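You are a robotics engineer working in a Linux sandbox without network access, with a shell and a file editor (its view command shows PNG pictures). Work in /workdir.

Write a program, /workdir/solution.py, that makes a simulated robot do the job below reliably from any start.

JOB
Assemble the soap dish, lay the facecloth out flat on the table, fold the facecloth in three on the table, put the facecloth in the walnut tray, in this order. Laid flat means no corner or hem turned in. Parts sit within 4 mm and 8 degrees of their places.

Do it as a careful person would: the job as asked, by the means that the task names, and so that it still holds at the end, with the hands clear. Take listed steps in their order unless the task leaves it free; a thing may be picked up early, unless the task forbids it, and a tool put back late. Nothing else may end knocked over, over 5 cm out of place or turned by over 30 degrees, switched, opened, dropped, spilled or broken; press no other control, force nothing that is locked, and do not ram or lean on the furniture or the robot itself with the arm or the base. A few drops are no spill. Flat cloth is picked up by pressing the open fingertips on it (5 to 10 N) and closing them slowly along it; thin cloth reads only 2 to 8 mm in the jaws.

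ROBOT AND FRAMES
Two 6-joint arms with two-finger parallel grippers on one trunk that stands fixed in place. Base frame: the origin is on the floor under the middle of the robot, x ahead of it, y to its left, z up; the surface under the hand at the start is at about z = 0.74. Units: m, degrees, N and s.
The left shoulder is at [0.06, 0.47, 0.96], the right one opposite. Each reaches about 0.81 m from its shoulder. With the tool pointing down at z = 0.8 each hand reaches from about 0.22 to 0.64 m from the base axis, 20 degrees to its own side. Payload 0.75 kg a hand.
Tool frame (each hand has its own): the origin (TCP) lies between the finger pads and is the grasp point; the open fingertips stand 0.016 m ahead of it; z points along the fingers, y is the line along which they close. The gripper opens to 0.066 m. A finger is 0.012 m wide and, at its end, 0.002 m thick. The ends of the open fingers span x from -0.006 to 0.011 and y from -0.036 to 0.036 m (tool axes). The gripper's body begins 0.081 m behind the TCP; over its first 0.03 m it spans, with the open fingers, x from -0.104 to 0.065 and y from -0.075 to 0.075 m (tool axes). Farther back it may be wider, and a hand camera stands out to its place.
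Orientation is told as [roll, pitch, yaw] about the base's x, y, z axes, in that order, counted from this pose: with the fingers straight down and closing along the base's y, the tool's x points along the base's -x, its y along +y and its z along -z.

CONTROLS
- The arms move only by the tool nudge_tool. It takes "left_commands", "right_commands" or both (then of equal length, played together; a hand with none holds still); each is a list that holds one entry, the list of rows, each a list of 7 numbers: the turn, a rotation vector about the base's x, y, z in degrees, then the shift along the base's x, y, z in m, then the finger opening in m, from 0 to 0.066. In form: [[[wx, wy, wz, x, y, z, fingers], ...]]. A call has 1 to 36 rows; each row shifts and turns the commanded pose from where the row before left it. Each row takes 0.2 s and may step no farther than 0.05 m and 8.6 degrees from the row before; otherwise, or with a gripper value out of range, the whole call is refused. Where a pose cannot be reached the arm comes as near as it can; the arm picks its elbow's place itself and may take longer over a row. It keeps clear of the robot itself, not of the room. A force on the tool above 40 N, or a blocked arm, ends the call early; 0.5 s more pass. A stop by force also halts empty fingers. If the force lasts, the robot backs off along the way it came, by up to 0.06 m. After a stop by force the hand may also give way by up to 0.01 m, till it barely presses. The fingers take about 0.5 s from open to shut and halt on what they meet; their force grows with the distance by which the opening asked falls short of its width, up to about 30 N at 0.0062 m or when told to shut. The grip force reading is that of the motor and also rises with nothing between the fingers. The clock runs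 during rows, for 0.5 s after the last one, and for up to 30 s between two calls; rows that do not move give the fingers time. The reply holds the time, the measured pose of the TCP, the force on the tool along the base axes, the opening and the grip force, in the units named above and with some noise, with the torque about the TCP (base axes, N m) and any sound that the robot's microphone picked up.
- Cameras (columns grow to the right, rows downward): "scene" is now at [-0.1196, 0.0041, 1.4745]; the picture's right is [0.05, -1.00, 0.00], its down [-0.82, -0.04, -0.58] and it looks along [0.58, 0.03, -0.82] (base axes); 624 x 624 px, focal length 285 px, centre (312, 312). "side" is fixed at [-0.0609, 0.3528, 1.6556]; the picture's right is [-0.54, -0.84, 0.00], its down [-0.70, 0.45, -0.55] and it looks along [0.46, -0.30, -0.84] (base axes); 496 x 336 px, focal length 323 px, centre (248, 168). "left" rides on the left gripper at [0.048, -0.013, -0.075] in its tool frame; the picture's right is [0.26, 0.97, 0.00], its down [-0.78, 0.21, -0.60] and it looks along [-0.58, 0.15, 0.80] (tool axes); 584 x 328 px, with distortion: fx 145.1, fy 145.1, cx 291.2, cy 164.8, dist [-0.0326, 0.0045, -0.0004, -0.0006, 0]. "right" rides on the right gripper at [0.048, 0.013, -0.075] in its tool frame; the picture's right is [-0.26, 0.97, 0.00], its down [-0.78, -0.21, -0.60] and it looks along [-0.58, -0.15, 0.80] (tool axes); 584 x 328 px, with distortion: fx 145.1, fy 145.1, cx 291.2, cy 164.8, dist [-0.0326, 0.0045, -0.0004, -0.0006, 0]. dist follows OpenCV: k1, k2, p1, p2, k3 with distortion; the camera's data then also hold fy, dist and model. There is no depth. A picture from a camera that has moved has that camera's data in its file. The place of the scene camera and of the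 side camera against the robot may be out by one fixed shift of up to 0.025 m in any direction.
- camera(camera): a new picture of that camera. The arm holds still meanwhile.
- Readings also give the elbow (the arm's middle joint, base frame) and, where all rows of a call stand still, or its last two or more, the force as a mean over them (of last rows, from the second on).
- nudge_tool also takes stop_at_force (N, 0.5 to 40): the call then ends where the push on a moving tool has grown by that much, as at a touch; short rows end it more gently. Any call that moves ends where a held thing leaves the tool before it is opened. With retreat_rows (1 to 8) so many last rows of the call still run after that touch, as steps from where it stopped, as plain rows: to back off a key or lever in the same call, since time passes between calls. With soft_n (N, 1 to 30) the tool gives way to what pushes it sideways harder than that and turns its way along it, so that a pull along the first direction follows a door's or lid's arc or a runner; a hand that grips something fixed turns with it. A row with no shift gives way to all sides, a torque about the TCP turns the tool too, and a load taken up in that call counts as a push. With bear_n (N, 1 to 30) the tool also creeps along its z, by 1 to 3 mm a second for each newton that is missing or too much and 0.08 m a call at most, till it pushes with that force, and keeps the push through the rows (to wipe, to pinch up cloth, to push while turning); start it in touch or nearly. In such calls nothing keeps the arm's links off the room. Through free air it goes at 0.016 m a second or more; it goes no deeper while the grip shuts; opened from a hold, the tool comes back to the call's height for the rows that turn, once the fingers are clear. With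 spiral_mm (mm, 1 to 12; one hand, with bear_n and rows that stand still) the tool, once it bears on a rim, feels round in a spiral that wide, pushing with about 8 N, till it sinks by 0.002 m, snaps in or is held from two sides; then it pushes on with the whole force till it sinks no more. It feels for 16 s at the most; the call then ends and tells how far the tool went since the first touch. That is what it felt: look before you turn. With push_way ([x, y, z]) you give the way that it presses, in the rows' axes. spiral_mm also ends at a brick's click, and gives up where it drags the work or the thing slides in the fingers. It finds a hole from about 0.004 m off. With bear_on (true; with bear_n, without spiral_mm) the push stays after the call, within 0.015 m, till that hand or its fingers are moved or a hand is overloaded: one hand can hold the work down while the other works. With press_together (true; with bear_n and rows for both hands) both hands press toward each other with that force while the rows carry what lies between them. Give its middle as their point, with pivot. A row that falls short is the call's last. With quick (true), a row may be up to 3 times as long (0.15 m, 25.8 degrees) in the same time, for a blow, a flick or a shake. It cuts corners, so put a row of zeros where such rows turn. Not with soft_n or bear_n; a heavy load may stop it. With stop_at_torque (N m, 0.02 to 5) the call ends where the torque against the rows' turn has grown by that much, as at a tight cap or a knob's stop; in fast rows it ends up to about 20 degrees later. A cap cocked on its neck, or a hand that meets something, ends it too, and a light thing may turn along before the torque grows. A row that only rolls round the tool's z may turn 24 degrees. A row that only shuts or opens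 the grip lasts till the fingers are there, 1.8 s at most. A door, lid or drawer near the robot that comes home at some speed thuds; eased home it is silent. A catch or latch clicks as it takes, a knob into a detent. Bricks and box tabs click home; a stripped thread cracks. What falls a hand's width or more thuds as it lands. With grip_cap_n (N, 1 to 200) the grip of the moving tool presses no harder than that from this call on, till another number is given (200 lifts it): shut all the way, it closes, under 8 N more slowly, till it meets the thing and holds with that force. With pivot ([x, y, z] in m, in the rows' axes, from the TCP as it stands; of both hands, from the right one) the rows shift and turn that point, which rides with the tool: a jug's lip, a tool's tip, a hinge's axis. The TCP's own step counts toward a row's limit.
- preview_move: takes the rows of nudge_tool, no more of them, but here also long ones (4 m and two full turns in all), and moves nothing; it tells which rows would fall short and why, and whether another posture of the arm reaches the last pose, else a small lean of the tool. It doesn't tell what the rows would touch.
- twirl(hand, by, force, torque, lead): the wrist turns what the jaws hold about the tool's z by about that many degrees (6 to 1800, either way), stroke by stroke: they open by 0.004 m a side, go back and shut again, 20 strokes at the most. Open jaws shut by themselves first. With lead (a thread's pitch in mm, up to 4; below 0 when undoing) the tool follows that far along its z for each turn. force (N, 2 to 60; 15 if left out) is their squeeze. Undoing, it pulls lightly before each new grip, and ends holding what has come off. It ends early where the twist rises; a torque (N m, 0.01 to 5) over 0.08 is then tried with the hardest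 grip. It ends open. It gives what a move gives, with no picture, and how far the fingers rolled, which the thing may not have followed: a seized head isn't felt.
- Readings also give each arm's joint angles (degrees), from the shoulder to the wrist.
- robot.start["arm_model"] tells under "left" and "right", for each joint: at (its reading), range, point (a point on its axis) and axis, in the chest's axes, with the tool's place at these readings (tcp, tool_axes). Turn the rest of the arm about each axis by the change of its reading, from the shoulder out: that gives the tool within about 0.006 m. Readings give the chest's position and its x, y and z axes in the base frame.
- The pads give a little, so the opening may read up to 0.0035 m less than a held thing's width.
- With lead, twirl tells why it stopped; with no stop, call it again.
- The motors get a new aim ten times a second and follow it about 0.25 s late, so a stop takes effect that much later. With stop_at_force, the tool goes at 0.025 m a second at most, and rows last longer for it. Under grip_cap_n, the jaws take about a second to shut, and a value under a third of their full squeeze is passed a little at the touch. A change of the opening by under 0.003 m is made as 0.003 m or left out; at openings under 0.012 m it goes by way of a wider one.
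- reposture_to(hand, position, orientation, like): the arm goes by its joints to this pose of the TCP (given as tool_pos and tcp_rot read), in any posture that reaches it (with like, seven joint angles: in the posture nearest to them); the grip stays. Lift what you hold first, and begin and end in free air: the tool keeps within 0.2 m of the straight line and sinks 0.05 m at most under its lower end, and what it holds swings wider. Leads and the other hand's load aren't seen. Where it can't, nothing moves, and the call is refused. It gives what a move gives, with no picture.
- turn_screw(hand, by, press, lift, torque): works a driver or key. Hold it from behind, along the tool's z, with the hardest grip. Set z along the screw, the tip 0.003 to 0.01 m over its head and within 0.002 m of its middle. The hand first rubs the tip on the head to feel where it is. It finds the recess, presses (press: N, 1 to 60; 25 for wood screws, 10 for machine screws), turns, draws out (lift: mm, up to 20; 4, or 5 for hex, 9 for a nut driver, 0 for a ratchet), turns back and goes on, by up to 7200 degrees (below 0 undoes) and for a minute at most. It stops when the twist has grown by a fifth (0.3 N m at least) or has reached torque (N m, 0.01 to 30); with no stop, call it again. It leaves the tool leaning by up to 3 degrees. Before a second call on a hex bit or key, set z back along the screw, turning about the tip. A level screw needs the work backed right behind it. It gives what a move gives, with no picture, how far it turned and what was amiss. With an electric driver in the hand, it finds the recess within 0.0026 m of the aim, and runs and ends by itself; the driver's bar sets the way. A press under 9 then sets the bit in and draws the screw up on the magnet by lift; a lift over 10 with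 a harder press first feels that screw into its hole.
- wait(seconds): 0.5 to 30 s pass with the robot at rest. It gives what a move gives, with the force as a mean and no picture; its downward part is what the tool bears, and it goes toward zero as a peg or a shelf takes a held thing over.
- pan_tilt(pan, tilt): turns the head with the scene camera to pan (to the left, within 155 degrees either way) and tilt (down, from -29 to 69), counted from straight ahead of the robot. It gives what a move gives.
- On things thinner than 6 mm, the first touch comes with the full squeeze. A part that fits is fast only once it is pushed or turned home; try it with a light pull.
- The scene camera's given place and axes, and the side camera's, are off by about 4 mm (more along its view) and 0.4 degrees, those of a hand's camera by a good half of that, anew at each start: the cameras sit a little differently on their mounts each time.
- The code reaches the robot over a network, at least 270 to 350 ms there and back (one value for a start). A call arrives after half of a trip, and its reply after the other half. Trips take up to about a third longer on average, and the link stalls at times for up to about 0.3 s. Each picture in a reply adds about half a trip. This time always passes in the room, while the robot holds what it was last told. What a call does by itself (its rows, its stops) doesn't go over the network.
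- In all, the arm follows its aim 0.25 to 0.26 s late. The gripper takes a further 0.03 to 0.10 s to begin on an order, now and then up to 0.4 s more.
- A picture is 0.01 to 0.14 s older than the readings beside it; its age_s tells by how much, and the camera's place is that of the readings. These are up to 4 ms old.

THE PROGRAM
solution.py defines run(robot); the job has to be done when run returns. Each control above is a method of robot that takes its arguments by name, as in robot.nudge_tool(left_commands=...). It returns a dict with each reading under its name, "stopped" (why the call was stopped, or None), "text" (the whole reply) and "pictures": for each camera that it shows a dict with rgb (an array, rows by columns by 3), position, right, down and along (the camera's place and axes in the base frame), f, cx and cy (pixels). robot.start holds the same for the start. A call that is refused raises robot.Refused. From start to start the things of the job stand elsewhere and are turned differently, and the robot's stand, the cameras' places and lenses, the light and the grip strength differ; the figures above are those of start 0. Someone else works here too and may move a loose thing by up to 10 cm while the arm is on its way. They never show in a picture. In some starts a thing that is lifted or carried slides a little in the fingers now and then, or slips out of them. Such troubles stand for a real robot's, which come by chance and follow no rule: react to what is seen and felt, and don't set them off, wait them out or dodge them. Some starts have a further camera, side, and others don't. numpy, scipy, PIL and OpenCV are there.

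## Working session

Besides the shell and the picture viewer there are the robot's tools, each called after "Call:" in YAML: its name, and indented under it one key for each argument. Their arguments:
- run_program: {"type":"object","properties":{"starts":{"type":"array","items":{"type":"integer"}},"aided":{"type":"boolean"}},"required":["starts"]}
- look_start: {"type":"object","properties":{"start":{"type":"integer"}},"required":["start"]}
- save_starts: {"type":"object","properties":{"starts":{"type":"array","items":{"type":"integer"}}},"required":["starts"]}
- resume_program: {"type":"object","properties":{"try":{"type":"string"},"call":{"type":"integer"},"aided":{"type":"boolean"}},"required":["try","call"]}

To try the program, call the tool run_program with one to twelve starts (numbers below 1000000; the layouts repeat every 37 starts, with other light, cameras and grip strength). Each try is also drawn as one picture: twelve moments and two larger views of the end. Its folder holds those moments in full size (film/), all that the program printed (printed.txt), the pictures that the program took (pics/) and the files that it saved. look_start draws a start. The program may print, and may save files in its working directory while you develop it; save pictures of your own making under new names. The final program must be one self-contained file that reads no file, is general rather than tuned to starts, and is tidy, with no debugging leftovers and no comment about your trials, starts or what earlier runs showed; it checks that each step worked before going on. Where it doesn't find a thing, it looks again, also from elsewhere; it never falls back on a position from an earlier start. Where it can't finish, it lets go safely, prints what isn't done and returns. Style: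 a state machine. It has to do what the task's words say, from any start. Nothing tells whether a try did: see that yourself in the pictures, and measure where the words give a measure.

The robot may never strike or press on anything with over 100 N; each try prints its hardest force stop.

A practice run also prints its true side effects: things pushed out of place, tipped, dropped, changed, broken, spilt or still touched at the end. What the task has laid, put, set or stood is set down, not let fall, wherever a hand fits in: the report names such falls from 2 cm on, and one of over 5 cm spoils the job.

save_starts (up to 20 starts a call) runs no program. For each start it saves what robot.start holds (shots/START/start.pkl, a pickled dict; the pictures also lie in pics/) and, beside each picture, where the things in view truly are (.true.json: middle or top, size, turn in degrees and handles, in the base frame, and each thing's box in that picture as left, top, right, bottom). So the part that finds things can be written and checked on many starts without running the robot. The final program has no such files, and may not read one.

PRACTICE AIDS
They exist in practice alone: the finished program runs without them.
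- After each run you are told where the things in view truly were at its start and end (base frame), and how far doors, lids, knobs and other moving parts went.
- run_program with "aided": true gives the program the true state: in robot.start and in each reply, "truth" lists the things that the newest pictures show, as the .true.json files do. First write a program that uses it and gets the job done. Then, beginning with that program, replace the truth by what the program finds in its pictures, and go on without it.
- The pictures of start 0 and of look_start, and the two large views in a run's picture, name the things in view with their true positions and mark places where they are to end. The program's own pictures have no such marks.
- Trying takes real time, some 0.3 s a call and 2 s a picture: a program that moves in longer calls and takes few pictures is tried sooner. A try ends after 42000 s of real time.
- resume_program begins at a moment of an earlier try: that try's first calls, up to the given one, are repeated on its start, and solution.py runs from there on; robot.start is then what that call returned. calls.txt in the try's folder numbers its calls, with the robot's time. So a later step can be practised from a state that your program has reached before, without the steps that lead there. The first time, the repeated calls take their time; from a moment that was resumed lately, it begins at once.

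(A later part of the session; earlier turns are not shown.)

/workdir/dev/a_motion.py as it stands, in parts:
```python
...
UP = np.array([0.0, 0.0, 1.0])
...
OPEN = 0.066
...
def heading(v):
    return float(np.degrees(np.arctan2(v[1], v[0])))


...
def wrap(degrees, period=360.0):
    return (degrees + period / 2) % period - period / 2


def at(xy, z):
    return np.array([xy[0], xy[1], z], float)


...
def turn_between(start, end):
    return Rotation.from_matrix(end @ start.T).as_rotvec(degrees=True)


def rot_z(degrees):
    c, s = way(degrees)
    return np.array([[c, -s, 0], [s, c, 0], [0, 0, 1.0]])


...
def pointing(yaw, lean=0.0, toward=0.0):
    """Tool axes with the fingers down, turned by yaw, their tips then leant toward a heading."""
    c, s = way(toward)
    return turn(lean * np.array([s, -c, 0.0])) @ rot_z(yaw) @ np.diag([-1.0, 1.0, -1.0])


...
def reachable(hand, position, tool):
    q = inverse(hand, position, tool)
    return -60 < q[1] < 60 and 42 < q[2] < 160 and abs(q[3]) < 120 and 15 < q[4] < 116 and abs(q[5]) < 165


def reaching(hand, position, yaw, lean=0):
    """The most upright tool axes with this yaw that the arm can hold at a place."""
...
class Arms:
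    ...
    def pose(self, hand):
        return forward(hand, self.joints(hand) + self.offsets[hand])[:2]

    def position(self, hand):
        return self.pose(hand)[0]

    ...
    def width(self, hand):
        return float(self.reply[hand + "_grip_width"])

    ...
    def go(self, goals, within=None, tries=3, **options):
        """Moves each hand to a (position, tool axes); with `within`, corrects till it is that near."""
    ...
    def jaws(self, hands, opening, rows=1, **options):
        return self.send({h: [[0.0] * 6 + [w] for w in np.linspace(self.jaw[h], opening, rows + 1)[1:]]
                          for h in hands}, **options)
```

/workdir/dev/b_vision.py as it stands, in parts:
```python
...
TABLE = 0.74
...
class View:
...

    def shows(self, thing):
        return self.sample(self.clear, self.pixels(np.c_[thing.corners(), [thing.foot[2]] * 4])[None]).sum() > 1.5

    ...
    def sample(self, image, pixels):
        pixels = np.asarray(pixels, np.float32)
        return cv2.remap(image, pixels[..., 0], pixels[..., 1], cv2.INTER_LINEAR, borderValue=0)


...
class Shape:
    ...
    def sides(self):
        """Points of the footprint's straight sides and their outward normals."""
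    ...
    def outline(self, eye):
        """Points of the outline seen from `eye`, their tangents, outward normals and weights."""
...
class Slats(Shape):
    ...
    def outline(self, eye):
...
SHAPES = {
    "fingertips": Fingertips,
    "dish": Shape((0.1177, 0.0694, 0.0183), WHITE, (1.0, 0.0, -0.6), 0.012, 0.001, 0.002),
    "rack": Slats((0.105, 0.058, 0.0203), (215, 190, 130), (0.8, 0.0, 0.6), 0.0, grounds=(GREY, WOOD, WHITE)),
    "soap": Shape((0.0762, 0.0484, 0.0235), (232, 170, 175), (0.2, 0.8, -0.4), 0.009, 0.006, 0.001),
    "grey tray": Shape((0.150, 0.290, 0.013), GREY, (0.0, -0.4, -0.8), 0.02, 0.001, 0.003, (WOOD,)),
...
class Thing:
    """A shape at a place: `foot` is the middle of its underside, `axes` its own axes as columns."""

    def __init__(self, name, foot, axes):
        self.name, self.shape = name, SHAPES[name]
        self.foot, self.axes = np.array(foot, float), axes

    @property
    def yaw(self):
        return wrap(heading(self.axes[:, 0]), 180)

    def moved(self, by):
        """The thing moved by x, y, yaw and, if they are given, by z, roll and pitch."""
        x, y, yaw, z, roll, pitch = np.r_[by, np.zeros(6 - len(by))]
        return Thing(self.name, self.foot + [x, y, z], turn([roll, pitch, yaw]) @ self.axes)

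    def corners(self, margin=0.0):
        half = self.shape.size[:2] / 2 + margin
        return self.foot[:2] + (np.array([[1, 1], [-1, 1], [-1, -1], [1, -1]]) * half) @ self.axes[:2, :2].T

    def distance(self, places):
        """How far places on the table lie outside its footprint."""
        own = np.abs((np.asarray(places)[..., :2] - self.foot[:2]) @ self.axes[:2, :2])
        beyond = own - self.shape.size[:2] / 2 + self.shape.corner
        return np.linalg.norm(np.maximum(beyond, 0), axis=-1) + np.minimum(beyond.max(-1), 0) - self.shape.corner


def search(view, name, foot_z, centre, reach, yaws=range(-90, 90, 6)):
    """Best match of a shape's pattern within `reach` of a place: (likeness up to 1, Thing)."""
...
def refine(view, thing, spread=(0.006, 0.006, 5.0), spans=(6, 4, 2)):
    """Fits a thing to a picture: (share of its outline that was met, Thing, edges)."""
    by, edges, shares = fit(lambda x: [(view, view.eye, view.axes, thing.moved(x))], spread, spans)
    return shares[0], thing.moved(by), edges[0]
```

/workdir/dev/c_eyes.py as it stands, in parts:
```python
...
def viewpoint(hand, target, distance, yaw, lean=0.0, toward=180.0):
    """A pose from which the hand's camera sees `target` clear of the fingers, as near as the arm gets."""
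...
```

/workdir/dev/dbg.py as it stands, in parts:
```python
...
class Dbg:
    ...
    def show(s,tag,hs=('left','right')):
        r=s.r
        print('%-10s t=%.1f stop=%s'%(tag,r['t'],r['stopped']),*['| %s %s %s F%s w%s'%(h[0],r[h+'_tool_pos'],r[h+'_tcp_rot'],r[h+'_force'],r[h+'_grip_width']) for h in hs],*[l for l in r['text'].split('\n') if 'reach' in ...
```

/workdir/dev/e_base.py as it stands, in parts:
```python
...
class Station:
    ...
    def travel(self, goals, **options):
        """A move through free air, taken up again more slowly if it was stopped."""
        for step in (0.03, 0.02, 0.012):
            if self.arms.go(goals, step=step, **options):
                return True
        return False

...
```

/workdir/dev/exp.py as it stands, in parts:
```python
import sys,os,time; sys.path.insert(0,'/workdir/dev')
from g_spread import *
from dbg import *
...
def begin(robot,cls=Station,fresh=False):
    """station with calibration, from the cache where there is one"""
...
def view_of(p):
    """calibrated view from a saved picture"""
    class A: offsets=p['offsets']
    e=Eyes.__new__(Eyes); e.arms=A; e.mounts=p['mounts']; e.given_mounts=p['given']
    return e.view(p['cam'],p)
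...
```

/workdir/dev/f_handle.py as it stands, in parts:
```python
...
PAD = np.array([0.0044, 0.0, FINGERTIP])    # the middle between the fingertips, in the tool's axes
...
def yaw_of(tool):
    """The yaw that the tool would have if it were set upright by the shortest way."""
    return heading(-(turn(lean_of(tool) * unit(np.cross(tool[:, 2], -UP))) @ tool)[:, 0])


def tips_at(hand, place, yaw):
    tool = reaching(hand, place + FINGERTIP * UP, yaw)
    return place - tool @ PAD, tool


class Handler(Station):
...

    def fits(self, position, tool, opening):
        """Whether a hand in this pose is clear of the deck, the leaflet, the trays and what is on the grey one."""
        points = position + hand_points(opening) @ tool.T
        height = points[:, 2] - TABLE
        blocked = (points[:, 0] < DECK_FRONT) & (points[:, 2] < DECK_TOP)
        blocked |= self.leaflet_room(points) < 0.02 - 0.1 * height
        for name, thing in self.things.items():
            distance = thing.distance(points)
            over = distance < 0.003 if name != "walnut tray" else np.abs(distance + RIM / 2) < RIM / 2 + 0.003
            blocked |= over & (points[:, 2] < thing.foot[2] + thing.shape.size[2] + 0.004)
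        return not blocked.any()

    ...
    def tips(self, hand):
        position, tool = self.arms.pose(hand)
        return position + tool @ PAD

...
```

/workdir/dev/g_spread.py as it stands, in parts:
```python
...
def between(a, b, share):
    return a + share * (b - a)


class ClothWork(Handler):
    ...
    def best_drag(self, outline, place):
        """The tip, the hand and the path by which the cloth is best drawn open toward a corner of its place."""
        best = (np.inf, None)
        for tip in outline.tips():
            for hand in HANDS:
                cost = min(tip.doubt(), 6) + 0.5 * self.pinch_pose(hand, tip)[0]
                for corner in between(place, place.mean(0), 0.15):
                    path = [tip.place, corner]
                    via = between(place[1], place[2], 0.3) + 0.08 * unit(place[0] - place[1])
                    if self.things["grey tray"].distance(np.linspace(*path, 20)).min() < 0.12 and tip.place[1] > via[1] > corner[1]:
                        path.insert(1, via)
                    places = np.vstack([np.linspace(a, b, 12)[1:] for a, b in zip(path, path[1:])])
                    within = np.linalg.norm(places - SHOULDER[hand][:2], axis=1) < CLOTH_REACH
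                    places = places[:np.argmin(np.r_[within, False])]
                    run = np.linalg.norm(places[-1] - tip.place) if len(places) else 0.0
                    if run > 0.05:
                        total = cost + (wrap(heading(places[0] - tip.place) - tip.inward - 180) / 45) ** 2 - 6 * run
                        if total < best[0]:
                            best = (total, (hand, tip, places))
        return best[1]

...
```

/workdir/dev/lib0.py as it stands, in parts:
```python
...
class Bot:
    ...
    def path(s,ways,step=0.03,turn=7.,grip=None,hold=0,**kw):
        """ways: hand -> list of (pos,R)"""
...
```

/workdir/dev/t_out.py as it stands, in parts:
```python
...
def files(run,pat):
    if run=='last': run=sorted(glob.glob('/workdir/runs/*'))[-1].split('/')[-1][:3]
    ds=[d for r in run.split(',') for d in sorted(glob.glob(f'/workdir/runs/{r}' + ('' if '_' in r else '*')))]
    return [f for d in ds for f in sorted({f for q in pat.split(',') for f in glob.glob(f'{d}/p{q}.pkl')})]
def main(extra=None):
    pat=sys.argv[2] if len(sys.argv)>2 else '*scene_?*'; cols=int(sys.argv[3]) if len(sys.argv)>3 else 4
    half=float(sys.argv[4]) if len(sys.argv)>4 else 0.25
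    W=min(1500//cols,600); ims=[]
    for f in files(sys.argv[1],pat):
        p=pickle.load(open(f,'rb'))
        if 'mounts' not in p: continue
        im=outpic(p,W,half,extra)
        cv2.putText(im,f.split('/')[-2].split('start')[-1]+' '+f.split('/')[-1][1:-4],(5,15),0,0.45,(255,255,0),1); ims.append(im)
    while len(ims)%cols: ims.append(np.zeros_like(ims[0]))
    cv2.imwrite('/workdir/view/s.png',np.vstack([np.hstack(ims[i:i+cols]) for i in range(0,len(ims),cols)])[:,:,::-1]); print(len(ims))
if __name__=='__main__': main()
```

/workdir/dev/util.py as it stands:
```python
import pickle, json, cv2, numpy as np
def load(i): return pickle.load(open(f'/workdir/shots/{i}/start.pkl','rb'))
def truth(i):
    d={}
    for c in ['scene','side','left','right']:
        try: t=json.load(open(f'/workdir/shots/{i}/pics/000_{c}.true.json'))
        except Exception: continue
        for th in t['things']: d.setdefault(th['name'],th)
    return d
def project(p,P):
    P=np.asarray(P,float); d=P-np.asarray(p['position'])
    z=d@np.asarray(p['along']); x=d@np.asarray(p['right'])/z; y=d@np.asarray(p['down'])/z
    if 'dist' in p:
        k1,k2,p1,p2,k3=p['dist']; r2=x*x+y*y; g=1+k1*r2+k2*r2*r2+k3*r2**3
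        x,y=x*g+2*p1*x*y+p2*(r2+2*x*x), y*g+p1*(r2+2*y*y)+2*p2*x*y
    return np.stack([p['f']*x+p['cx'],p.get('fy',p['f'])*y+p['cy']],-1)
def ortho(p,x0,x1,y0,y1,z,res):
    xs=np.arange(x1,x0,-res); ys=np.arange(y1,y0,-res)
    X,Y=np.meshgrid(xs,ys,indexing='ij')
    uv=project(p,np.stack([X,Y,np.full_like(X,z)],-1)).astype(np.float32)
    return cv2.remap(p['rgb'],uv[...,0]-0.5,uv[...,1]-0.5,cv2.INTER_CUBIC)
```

View /workdir/view/a.png

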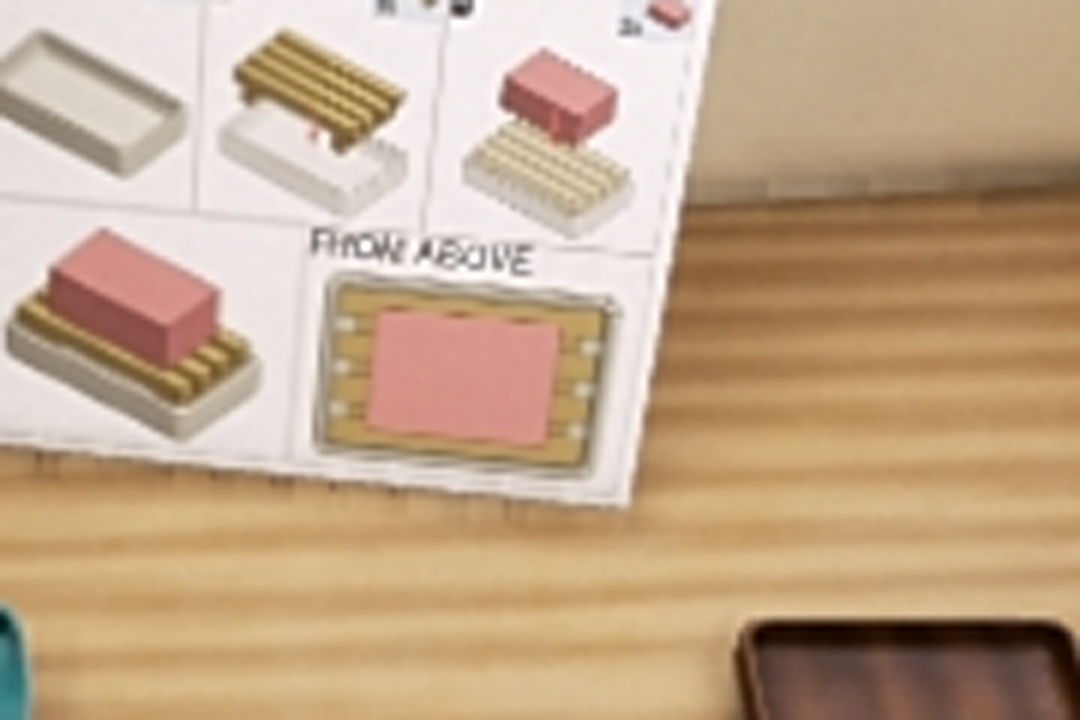

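```bash
cd /workdir; python3 - <<'E'
import re
s=open('dev/b_vision.py').read()
s=s.replace('''    def shows(self, thing):
''','''    def without(self, *things):
        """The same view with whatever lies behind these things hidden."""
        view = copy.copy(self)
        view.clear = self.clear.copy()
        for thing in things:
            rim = thing.shape.sides()[0]
            pixels = self.pixels(thing.foot + np.vstack([rim, rim + thing.shape.size[2] * UP]) @ thing.axes.T)
            hull = cv2.convexHull(np.int32(np.round(pixels)))
            cv2.polylines(cv2.fillConvexPoly(view.clear, hull, 0.0), [hull], True, 0.0, 3)
        return view

    def shows(self, thing):
''')
s=s.replace('''    def corners(self, margin=0.0):''','''    def within(self, origin, axes):
        """The same thing told in another frame."""
        return Thing(self.name, (self.foot - origin) @ axes, axes.T @ self.axes)

    def out_of(self, origin, axes):
        return Thing(self.name, origin + axes @ self.foot, axes @ self.axes)

    def corners(self, margin=0.0):''')
open('dev/b_vision.py','w').write(s)
s=open('dev/f_handle.py').read()
s=s.replace('''    def fits(self, position, tool, opening):''','''    def fits(self, position, tool, opening, but=()):''')
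s=s.replace('''        for name, thing in self.things.items():
            distance = thing.distance(points)''','''        for name in self.things.keys() - but:
            thing = self.things[name]
            distance = thing.distance(points)''')
open('dev/f_handle.py','w').write(s)
E
cat > solution.py <<'E'
import sys; sys.path.insert(0,'/workdir/dev')
from exp import *
NAMES=dict(dish='china soap dish',rack='bamboo soap rack',soap='pink rose soap')
DEPTH=dict(rack=0.009,soap=0.015); SEAT=dict(rack=0.0045,soap=0.025)
def desc(t):
    r=Rotation.from_matrix(t.axes).as_euler('xyz',degrees=True)
    return '%s %s %s'%(t.name,np.round(t.foot*1000,1),r.round(1))
def run(robot):
    d,s=begin(robot,Handler); A=s.arms; H='left'
    def tr(n):
        t=d.truth[NAMES[n]]; return (t['centre'],t['yaw'],t['tilt'],t['foot_top_z'])
    def look(tag):
        d.tag=tag; v=s.eyes.look(H); d.tag=''; return v
    SP=(0.006,0.006,5.0,0.003,2.0,2.0)
    def see(v,n,sp=SP):
        sh,t,_=refine(v,s.things[n],sp,(8,6,4,2)); print('     ',desc(t),'share %.2f'%sh); s.things[n]=t; return t
    s.travel({**ASIDE,H:viewpoint(H,s.things['rack'].foot,0.17,s.things['dish'].yaw)})
    v=look('over')
    for n in PARTS: see(v,n); print('        true',tr(n))
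    for n in ('rack','soap'):
        def grip():
            t=s.things[n]; tool=pointing(t.yaw)
            return t.foot+t.axes@[0,0,t.shape.size[2]-DEPTH[n]]-tool@PAD,tool
        for up in (0.04,DEPTH[n]+0.006):
            p,tool=grip()
            A.go({H:(p+up*UP,tool)},step=0.02,settle=True,jaw=OPEN); print('  off',((A.position(H)-p-up*UP)*1000).round(1),turn_between(tool,A.tool(H)).round(1))
            v=look(n+'hover'); see(v,n)
        p,tool=grip()
        A.go({H:(p,tool)},step=0.008,settle=True); print('  off',((A.position(H)-p)*1000).round(1),turn_between(tool,A.tool(H)).round(1))
        v=look(n+'low'); see(v,n)
        A.jaws([H],0.0,2); d.show('shut',[H])
        v=look(n+'shut'); see(v,n)
        held=s.things[n].within(*A.pose(H)); print('  held',desc(held))
        dish=s.things['dish']
        clear=dict(rack=0.018,soap=0.025)[n]+0.008
        A.go({H:(A.position(H)+clear*UP,tool)},step=0.012,settle=True); d.show('up',[H])
        s.things[n]=held.out_of(*A.pose(H)); v=look(n+'up'); see(v,n); held=s.things[n].within(*A.pose(H)); print('  held',desc(held),tr(n))
        see(v.without(s.things[n]),'dish')
        def seat(z):
            dish=s.things['dish']; tool=rot_z(dish.yaw)@held.axes.T
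            return dish.foot+z*UP-tool@held.foot,tool
        p,tool=seat(clear); A.go({H:(p,tool)},step=0.015,settle=True); print('  off',((A.position(H)-p)*1000).round(1),turn_between(tool,A.tool(H)).round(1))
        s.things[n]=held.out_of(*A.pose(H)); v=look(n+'above'); see(v,n); held=s.things[n].within(*A.pose(H)); print('  held',desc(held),tr(n))
        keep=s.things['dish']; see(v.without(s.things[n]),'dish'); s.things['dish']=keep
        p,tool=seat(SEAT[n]+dict(rack=0.004,soap=0.001)[n]); A.go({H:(p,tool)},step=0.008,settle=True); print('  off',((A.position(H)-p)*1000).round(1),turn_between(tool,A.tool(H)).round(1)); d.show('down',[H])
        v=look(n+'down'); print('    true',tr(n),tr('dish'))
        A.jaws([H],OPEN,3)
        A.go({H:(A.position(H)+0.04*UP,A.tool(H))},step=0.012)
        s.things[n]=Thing(n,dish.foot+SEAT[n]*UP,rot_z(dish.yaw))
        v=look(n+'left'); see(v,n); see(v.without(s.things[n]),'dish'); print('    true',tr(n),tr('dish'))
        s.travel({H:viewpoint(H,s.things['dish'].foot,0.15,s.things['dish'].yaw)})
        v=look(n+'check'); see(v,n); see(v.without(s.things[n]),'dish')
E
```

```text
(no output)
```

Call:
run_program:
  starts: [0]
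  aided: true

```text
start 0: the program ran to its end; ended at 63 s after 52 calls; force stops 0; side effects: none; picture: runs/024_start0/film.png
truly, at the start (base frame, m): china soap dish middle [0.283, 0.198, 0.755], turned -1.0 degrees; bamboo soap rack middle [0.284, 0.298, 0.756], turned -1.0 degrees; pink rose soap middle [0.285, 0.386, 0.758], turned -1.0 degrees; facecloth middle [0.536, 0.316, 0.757], its own corners [[0.64, 0.279, 0.753], [0.553, 0.354, 0.742], [0.555, 0.388, 0.756], [0.485, 0.198, 0.743]], 35% lying open; table top [0.588, -0.128, 0.74], turned 90.0 degrees; walnut tray top [0.416, -0.32, 0.746], turned 74.0 degrees; grey soap tray middle [0.284, 0.286, 0.746], turned -91.0 degrees; walnut tray middle [0.416, -0.32, 0.753], turned -106.0 degrees
truly, at the end (base frame, m): china soap dish middle [0.284, 0.171, 0.755], turned 0.0 degrees; bamboo soap rack middle [0.285, 0.137, 0.781], turned -2.0 degrees; pink rose soap middle [0.278, 0.19, 0.773], turned -1.0 degrees; facecloth middle [0.536, 0.316, 0.757], its own corners [[0.64, 0.279, 0.753], [0.553, 0.354, 0.742], [0.555, 0.388, 0.756], [0.485, 0.198, 0.743]], 35% lying open; table top [0.588, -0.128, 0.74], turned 90.0 degrees; walnut tray top [0.416, -0.32, 0.746], turned 74.0 degrees; grey soap tray middle [0.284, 0.276, 0.746], turned -90.0 degrees
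f [ 0.8  0.5 -1.8] [ 0.3 -0.2  0.2]
      rack [289.8 192.1 763.4] [ 0.1 -0.4  1.2] share 0.74
  held rack [ 3.8  0.7 28. ] [-179.1    0.4  179.9] ([0.285, 0.19, 0.774], 1.0, 0, [0.764, 0.785])
      dish [286.6 191.7 739.3] [ 3.9 -0.9 -0.7] share 0.15
  off [ 2.1 -1.3  1.2] [-0.4 -0.2 -0.5]
down       t=27.6 stop=None | l [0.2903, 0.1886, 0.7772] [-1.1, -0.2, -3.8] F[-0.4, 2.1, 9.5] w0.0548
    true ([0.286, 0.186, 0.77], 0.0, 15, [0.752, 0.788]) ([0.283, 0.197, 0.755], -1.0, 0, [0.746, 0.764])
      rack [290.2 190.8 750.9] [ 0.2 -0.7 -0.1] share 0.74
      dish [286.6 188.4 739.5] [ 3.9 -0.8 -0. ] share 0.49
    true ([0.286, 0.186, 0.77], 0.0, 15, [0.752, 0.788]) ([0.283, 0.197, 0.755], -1.0, 0, [0.746, 0.764])
      rack [290.6 191.  752.6] [-0.2 -0.8 -0.1] share 0.52
      dish [286.6 189.1 739.4] [ 3.9 -0.8  0.2] share 0.22
  off [0.6 1.4 0.8] [-0.2 -0.5 -0.1]
      soap [288.8 388.2 742.9] [-0.4 -0.9 -0.3] share 1.00
  off [-2.4 -0.1 -1. ] [0.2 0.3 0.5]
      soap [289.9 388.5 742.2] [-0.5 -0.8 -0.4] share 0.93
  off [-0.2 -0.8 -0.8] [-0.1  0.2  0.4]
      soap [288.9 388.7 743.5] [-0.6 -1.8  0.1] share 0.91
shut       t=46.1 stop=None | l [0.2918, 0.3857, 0.7665] [0.1, 0.0, -4.1] F[-7.7, 1.8, 6.0] w0.0452
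      soap [289.3 389.2 743.3] [-0.4 -2.   0.6] share 0.57
  held soap [ 5.4  1.3 23. ] [179.6   2.2 179.6]
up         t=49.3 stop=None | l [0.291, 0.3858, 0.7996] [0.1, -0.4, -4.5] F[-0.9, 0.4, -10.1] w0.0452
      soap [289.  388.7 776. ] [-0.6 -2.5 -0.7] share 0.63
  held soap [ 4.9  1.  23.6] [ 179.6    2.3 -179.5] ([0.285, 0.386, 0.791], -1.0, 0, [0.779, 0.804])
      dish [286.8 194.  738.9] [ 2.7 -0.9  0.7] share 0.13
  off [-0.7  3.  -4.9] [0.6 0.6 0.8]
      soap [285.8 196.3 769.1] [0.9 0.5 1.1] share 0.48
  held soap [ 5.1  0.2 21.6] [ 179.8    2.4 -179.2] ([0.28, 0.194, 0.782], 1.0, 3, [0.768, 0.796])
      dish [286.8 192.4 739. ] [ 2.8 -1.  -0.8] share 0.28
  off [-2.5  4.1 -1. ] [ 0.4 -0.  -0. ]
down       t=57.2 stop=None | l [0.2859, 0.1965, 0.7855] [0.7, 2.1, -2.7] F[2.0, 0.6, 10.4] w0.0452
    true ([0.279, 0.196, 0.777], 1.0, 2, [0.763, 0.79]) ([0.283, 0.18, 0.755], -1.0, 0, [0.746, 0.764])
      soap [283.4 192.  758.1] [-0.6 -0.1 -0.6] share 0.87
      dish [288.2 193.1 743.2] [ 2.6 -2.1 -0.8] share 0.54
    true ([0.278, 0.19, 0.773], -1.0, 24, [0.752, 0.793]) ([0.284, 0.171, 0.755], 0.0, 0, [0.746, 0.764])
      soap [282.2 192.1 756.9] [-0.6 -0.4 -0.8] share 0.72
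      dish [289.2 192.6 743.4] [ 2.3 -2.2 -0.8] share 0.46
```

```bash
cd /workdir; head -32 runs/024_start0/printed.txt; cat > dev/t_things.py <<'E'
import sys,glob; sys.path.insert(0,'/workdir/dev')
from exp import *
from t_out import files
cols=int(sys.argv[3]) if len(sys.argv)>3 else 3
ims=[]
for f in files(sys.argv[1],sys.argv[2]):
    p=pickle.load(open(f,'rb')); v=view_of(p); k=2
    im=cv2.resize(p['rgb'],None,fx=k,fy=k,interpolation=cv2.INTER_CUBIC)
    if len(sys.argv)<=4:
      for t in p['things'].values():
        pts=t.shape.outline((v.eye-t.foot)@t.axes)[0]
        for q in v.pixels(t.foot+pts@t.axes.T): cv2.circle(im,tuple(int(x) for x in np.clip((q+0.5)*k,-1e4,1e4)),1,(0,255,0),-1)
    if p['cam']!='scene': im=im[:,112*k:472*k]
    W=1500//cols; im=cv2.resize(im,(W,int(W*328/360)),interpolation=cv2.INTER_AREA)
    cv2.putText(im,f.split('/')[-2].split('start')[-1]+' '+f.split('/')[-1][1:-4],(5,15),0,0.45,(255,255,0),1); ims.append(im)
while len(ims)%cols: ims.append(np.zeros_like(ims[0]))
cv2.imwrite('/workdir/view/s.png',np.vstack([np.hstack(ims[i:i+cols]) for i in range(0,len(ims),cols)])[:,:,::-1]); print(len(ims))
E
python3 dev/t_things.py last '00[0-8]*' 3
```

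```text
      dish [288.6 197.2 743.1] [ 1.4 -0.5  0.5] share 0.46
        true ([0.283, 0.198, 0.755], -1.0, 0, [0.746, 0.764])
      rack [287.6 300.1 745.7] [ 0.1 -0.1 -0.2] share 0.97
        true ([0.284, 0.298, 0.756], -1.0, 0, [0.746, 0.767])
      soap [288.1 389.3 744.3] [-0.1  0.2 -0.3] share 1.00
        true ([0.285, 0.386, 0.758], -1.0, 0, [0.746, 0.77])
  off [ 0.1 -1.3  1.6] [ 0.1 -0.1 -0.1]
      rack [287.7 300.1 745.9] [ 0.2 -0.4 -0.2] share 1.00
  off [-0.2 -1.2 -1.4] [ 0.  -0.2 -0.1]
      rack [287.9 300.  745.6] [ 0.2 -0.4 -0.2] share 0.96
  off [-0.3  0.4  0.6] [-0.4 -0.1 -0. ]
      rack [287.8 300.3 745.5] [ 0.2 -0.2 -0.1] share 0.91
shut       t=16.8 stop=None | l [0.288, 0.299, 0.7735] [-0.2, -0.4, -4.5] F[1.2, -2.2, 6.5] w0.0568
      rack [287.8 301.4 745.4] [ 0.2 -0.2 -0.2] share 0.89
  held rack [ 4.   0.8 27.8] [-179.4    0.   179.9]
up         t=19.9 stop=None | l [0.2925, 0.2961, 0.8021] [-0.3, -0.6, -4.0] F[-0.2, 0.5, -8.7] w0.0568
      rack [292.5 298.4 774.1] [ 0.5 -0.5  0.3] share 0.77
  held rack [ 3.7  0.9 28. ] [-179.     0.2  179.9] ([0.289, 0.296, 0.785], 0.0, 0, [0.774, 0.796])
      dish [288.8 191.7 739.2] [ 4.  -0.9  1. ] share 0.42
  off [ 0.8  0.5 -1.8] [ 0.3 -0.2  0.2]
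      rack [289.8 192.1 763.4] [ 0.1 -0.4  1.2] share 0.74
  held rack [ 3.8  0.7 28. ] [-179.1    0.4  179.9] ([0.285, 0.19, 0.774], 1.0, 0, [0.764, 0.785])
      dish [286.6 191.7 739.3] [ 3.9 -0.9 -0.7] share 0.15
  off [ 2.1 -1.3  1.2] [-0.4 -0.2 -0.5]
down       t=27.6 stop=None | l [0.2903, 0.1886, 0.7772] [-1.1, -0.2, -3.8] F[-0.4, 2.1, 9.5] w0.0548
    true ([0.286, 0.186, 0.77], 0.0, 15, [0.752, 0.788]) ([0.283, 0.197, 0.755], -1.0, 0, [0.746, 0.764])
      rack [290.2 190.8 750.9] [ 0.2 -0.7 -0.1] share 0.74
      dish [286.6 188.4 739.5] [ 3.9 -0.8 -0. ] share 0.49
    true ([0.286, 0.186, 0.77], 0.0, 15, [0.752, 0.788]) ([0.283, 0.197, 0.755], -1.0, 0, [0.746, 0.764])
      rack [290.6 191.  752.6] [-0.2 -0.8 -0.1] share 0.52
      dish [286.6 189.1 739.4] [ 3.9 -0.8  0.2] share 0.22
  off [0.6 1.4 0.8] [-0.2 -0.5 -0.1]
9
```

View /workdir/view/s.png

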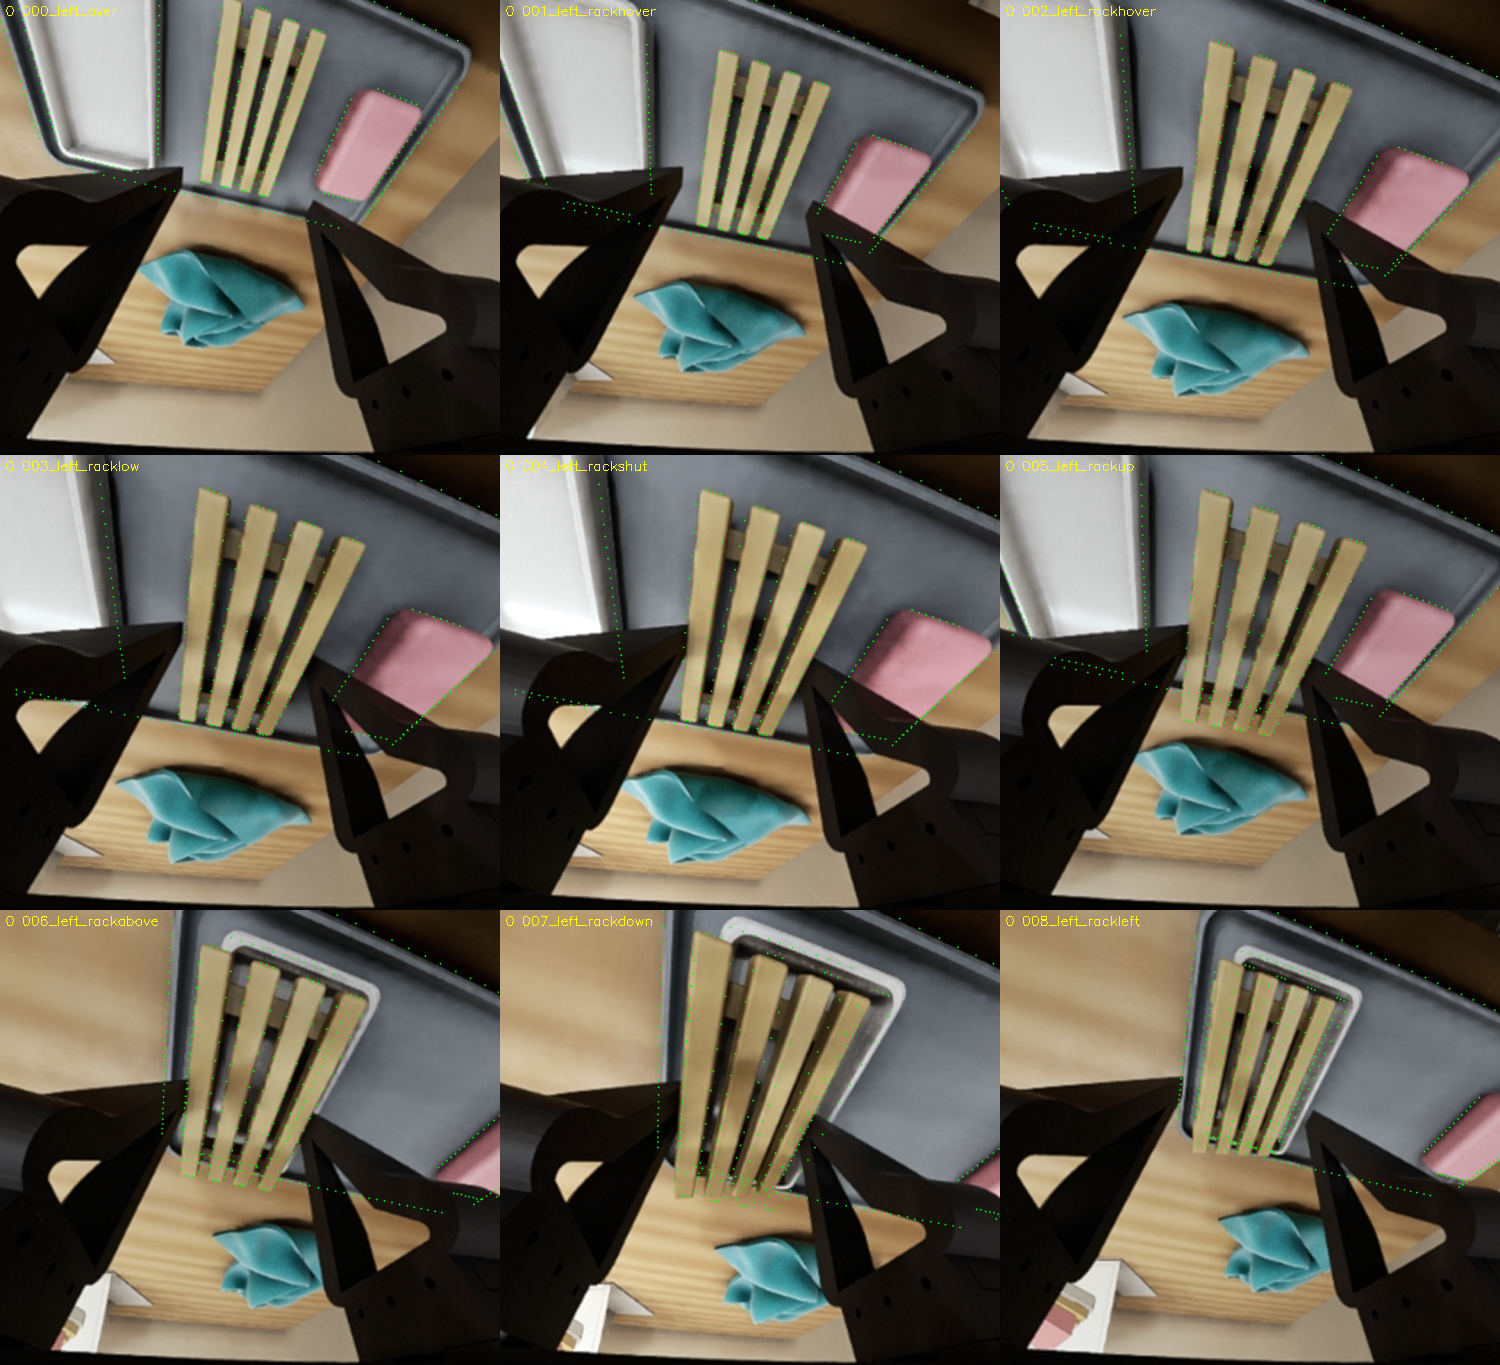

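```bash
cd /workdir; python3 - <<'E'
s=open('dev/b_vision.py').read()
s=s.replace('''    def shows(self, thing):
''','''    def in_sight(self, thing):
        """The share of a thing's outline that nothing hides."""
        points, _, _, weights = thing.shape.outline((self.eye - thing.foot) @ thing.axes)
        clear = self.sample(self.clear, self.pixels(thing.foot + points @ thing.axes.T)[None])[0] > 0.99
        return weights[clear].sum() / weights.sum()

    def shows(self, thing):
''')
s=s.replace('''    def moved(self, by):''','''    @property
    def tilt(self):
        return float(np.degrees(np.arccos(min(abs(self.axes[2, 2]), 1.0))))

    @property
    def top(self):
        return self.foot + self.shape.size[2] * self.axes[:, 2]

    def level(self, z):
        return Thing(self.name, at(self.foot, z), rot_z(self.yaw))

    def moved(self, by):''')
open('dev/b_vision.py','w').write(s)
s=open('dev/f_handle.py').read()
s=s.replace('''    def fits(self, position, tool, opening, but=()):''','''    def fits(self, position, tool, opening, but=(), margin=0.004):''')
s=s.replace('''thing.foot[2] + thing.shape.size[2] + 0.004)''','''thing.top[2] + margin)''')
open('dev/f_handle.py','w').write(s)
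E
cat > dev/h_dish.py <<'E'
from g_spread import *  # JOIN

# ---------------------------------------------------------------- the soap dish

FITTER = "left"
SEAT = {"dish": 0.0, "rack": 0.0045, "soap": 0.025}                 # each part's foot above the dish's foot
GRIP_DEPTHS = {"rack": (0.009, 0.007, 0.005), "soap": (0.015, 0.012, 0.009)}
LYING_FLAT = (0.006, 0.006, 5.0, 0.001, 0.4, 0.4)
LYING_ANYHOW = (0.006, 0.006, 5.0, 0.005, 6.0, 6.0)
IN_THE_FINGERS = (0.005, 0.002, 4.0, 0.003, 2.0, 6.0)
NEARBY = [(0, 0, 0), (0.005, 0, 0), (-0.005, 0, 0), (0, 0.005, 0), (0, -0.005, 0)]
TIPPED = [(0, 0, 0, 0, 0, 0)] + [(0, 0, 0, 0.007, r, p) for r, p in ((15, 0), (-15, 0), (0, 9), (0, -9))]


def match(view, guess, spread):
    """Fits a part to a hand's picture: (how well its visible outline is met, Thing)."""
    share, thing, _ = refine(view, guess, spread, (8, 6, 4, 2))
    return share / max(view.in_sight(thing), 0.25), thing


class DishWork(Handler):
    """Finds the parts of the soap dish from close above and sets one on the other."""

    def covering(self, name):
        """The later parts that lie on this one."""
        later = PARTS[PARTS.index(name) + 1:]
        return [self.things[n] for n in later if self.things[name].distance(self.things[n].foot) < 0.01]

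    def level_under(self, part):
        """The height at which a part would lie flat where it is."""
        dish = self.things["dish"]
        if part.name != "dish" and dish.distance(part.foot) < -0.015:
            return dish.foot[2] + SEAT[part.name]
        return TRAY_FLOOR if self.things["grey tray"].distance(part.foot) < 0 else TABLE

    def recognise(self, view, name):
        """The part as a hand's picture shows it, or None."""
        known = self.things[name]
        bare = view.without(*self.covering(name))
        quality, part = match(bare, known.level(self.level_under(known)), LYING_FLAT)
        if quality < 0.8:
            guesses = [known, search(view, name, known.foot[2], known.foot, 0.12)[1]]
            guesses += [Thing(name, upper.foot, upper.axes) for upper in self.covering(name)[:1]]
            guesses = [guess.level(self.level_under(guess)) for guess in guesses]
            fits = [match(bare, guess.moved(by), LYING_FLAT) for guess in guesses for by in NEARBY]
            loose = [match(bare, guess.moved(by), LYING_ANYHOW) for guess in guesses for by in TIPPED]
            quality, part = max(fits + [(q - 0.12, t) for q, t in loose if t.tilt > 2.5], key=lambda f: f[0])
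        print("      %s %s yaw %.1f tilt %.1f quality %.2f" % (name, (part.foot * 1000).round(1), part.yaw, part.tilt, quality))  # DEV
        return part if quality > 0.55 else None

    def examine(self, name):
        """Looks from close above at a part and at what lies on it; whether all of that was recognised."""
        for _ in range(3):
            known, pile = self.things[name], [self.things[name]] + self.covering(name)
            height = max(max(part.top[2] for part in pile) + 0.035, TABLE + 0.065)
            self.travel({FITTER: tips_at(FITTER, at(known.foot, height), known.yaw)}, jaw=OPEN, settle=True)
            view = self.eyes.look(FITTER)
            for part in pile[::-1]:
                found = self.recognise(view, part.name)
                if found is None:
                    return False
                self.things[part.name] = found
            if np.linalg.norm(found.foot - known.foot) < 0.015 and abs(wrap(found.yaw - known.yaw, 180)) < 12:
                return True
        return False

    def seat(self, name):
        """Where a part belongs."""
        dish, rack = self.things["dish"], self.things["rack"]
        middle = dish.foot if name == "rack" else between(dish.foot, rack.foot, 0.5)
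        return Thing(name, at(middle, dish.foot[2] + SEAT[name]), rot_z(dish.yaw))

    def seated(self, name, within):
        part, seat = self.things[name], self.seat(name)
        return (np.linalg.norm((part.foot - seat.foot)[:2]) < within and part.tilt < 2.5
                and abs(wrap(part.yaw - seat.yaw, 180)) < 1500 * within)

    def grip_pose(self, name):
        """The fingers across a part, as deep and as near its middle as its neighbours leave room for."""
        part = self.things[name]
        tool = part.axes @ pointing(wrap(heading(part.axes[:, 0]) - part.yaw))
        if not reachable(FITTER, part.top, tool):
            tool = reaching(FITTER, part.top, part.yaw)
        poses = [(part.top + part.axes @ [along, 0, -depth] - tool @ PAD, tool)
                 for along in (0, 0.008, -0.008, 0.016, -0.016) for depth in GRIP_DEPTHS[name]]
        return next((pose for pose in poses if self.fits(*pose, OPEN, {name, "grey tray"}, 0.001)), poses[2])

    def take(self, name):
        """Grips a part that has just been examined; whether it is in the fingers."""
        position, tool = self.grip_pose(name)
        self.arms.go({FITTER: (position - 0.016 * tool[:, 2], tool)}, step=0.012, settle=True)
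        found = self.recognise(self.eyes.look(FITTER).without(*self.covering(name)), name)
        if found is None or np.linalg.norm(found.foot - self.things[name].foot) > 0.005:
            return False
        self.things[name] = found
        self.arms.go({FITTER: self.grip_pose(name)}, step=0.006, settle=True)
        print("      off", ((self.arms.position(FITTER) - self.grip_pose(name)[0]) * 1000).round(1))  # DEV
        self.arms.jaws([FITTER], 0.0, 2)
        self.in_hand = found.within(*self.arms.pose(FITTER))
        return self.grips(name)

    def grips(self, name):
        return abs(self.arms.width(FITTER) + 0.002 - SHAPES[name].size[1]) < 0.005

    def bring(self, goal, above, step):
        """Moves the part in the hand to this height above a place and sees how it is held; the picture or None."""
        held = self.in_hand
        tool = goal.axes @ rot_z(wrap(heading(held.axes[:, 0]) + 180 - wrap(heading(held.axes[:, 0]), 180))) @ held.axes.T
        position = goal.foot + above * UP - tool @ held.foot
        if not reachable(FITTER, position, tool):
            tool = reaching(FITTER, position, yaw_of(tool))
            position = goal.foot + above * UP - tool @ held.foot
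        self.arms.go({FITTER: (position, tool)}, step=step, settle=True)
        pose = self.arms.pose(FITTER)
        self.things[held.name] = held.out_of(*pose)
        if not self.grips(held.name):
            return None
        view = self.eyes.look(FITTER)
        quality, part = match(view, self.things[held.name], IN_THE_FINGERS)
        print("      off", ((pose[0] - position) * 1000).round(1), "held", (part.within(*pose).foot * 1000).round(1), "tilt %.1f q %.2f" % (part.tilt, quality))  # DEV
        if quality > 0.55:
            self.things[held.name], self.in_hand = part, part.within(*pose)
        return view

    def put(self, name):
        """Takes a part that has just been examined and sets it in its seat."""
        if self.take(name):
            origin, seat = self.things[name], self.seat(name)
            rim = max(self.things["dish"].top[2], seat.foot[2]) - seat.foot[2]
            lifted = self.bring(origin, seat.foot[2] + rim + 0.012 - origin.foot[2], 0.012)
            view = lifted and self.bring(seat, rim + 0.014, 0.015)
            if view:
                quality, dish = match(view.without(self.things[name], *self.covering("dish")), self.things["dish"], LYING_FLAT)
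                print("      dish again", ((dish.foot - self.things["dish"].foot) * 1000).round(1), round(quality, 2))  # DEV
                if self.bring(seat, rim + 0.008, 0.006) and self.bring(seat, rim + 0.003, 0.006):
                    tips_up = self.tips(FITTER)[2] - self.things[name].foot[2]
                    self.bring(seat, max(rim + 0.002 - tips_up, 0.0), 0.005)
        self.arms.jaws([FITTER], OPEN, 3)
        position, tool = self.arms.pose(FITTER)
        self.arms.go({FITTER: (position + 0.035 * UP, tool)}, step=0.012)
E
sed -i 's/^from g_spread import \*$/from h_dish import */' dev/exp.py
cat > solution.py <<'E'
import sys; sys.path.insert(0,'/workdir/dev')
from exp import *
NAMES=dict(dish='china soap dish',rack='bamboo soap rack',soap='pink rose soap')
def run(robot):
    d,s=begin(robot,DishWork); A=s.arms; H='left'
    def rel():
        T={n:d.truth[NAMES[n]] for n in PARTS}
        for n in ('rack','soap'):
            print('   ',n,'true',(np.subtract(T[n]['centre'],T['dish']['centre'])*1000).round(),wrap(T[n]['yaw']-T['dish']['yaw'],180),T[n]['tilt'],'seen',((s.things[n].foot-s.things['dish'].foot)*1000).round(1),round(s.things[n].yaw-s.things['dish'].yaw,1))
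    s.travel(ASIDE)
    for i in range(5):
        d.tag='dish'; ok=s.examine('dish'); rel()
        todo=[n for n in ('rack','soap') if not s.seated(n,0.0025)]
        print(ok,todo,A.reply['t'])
        if not todo or not ok: break
        d.tag=todo[0]
        if s.examine(todo[0]): s.put(todo[0])
E
```

```text
(no output)
```

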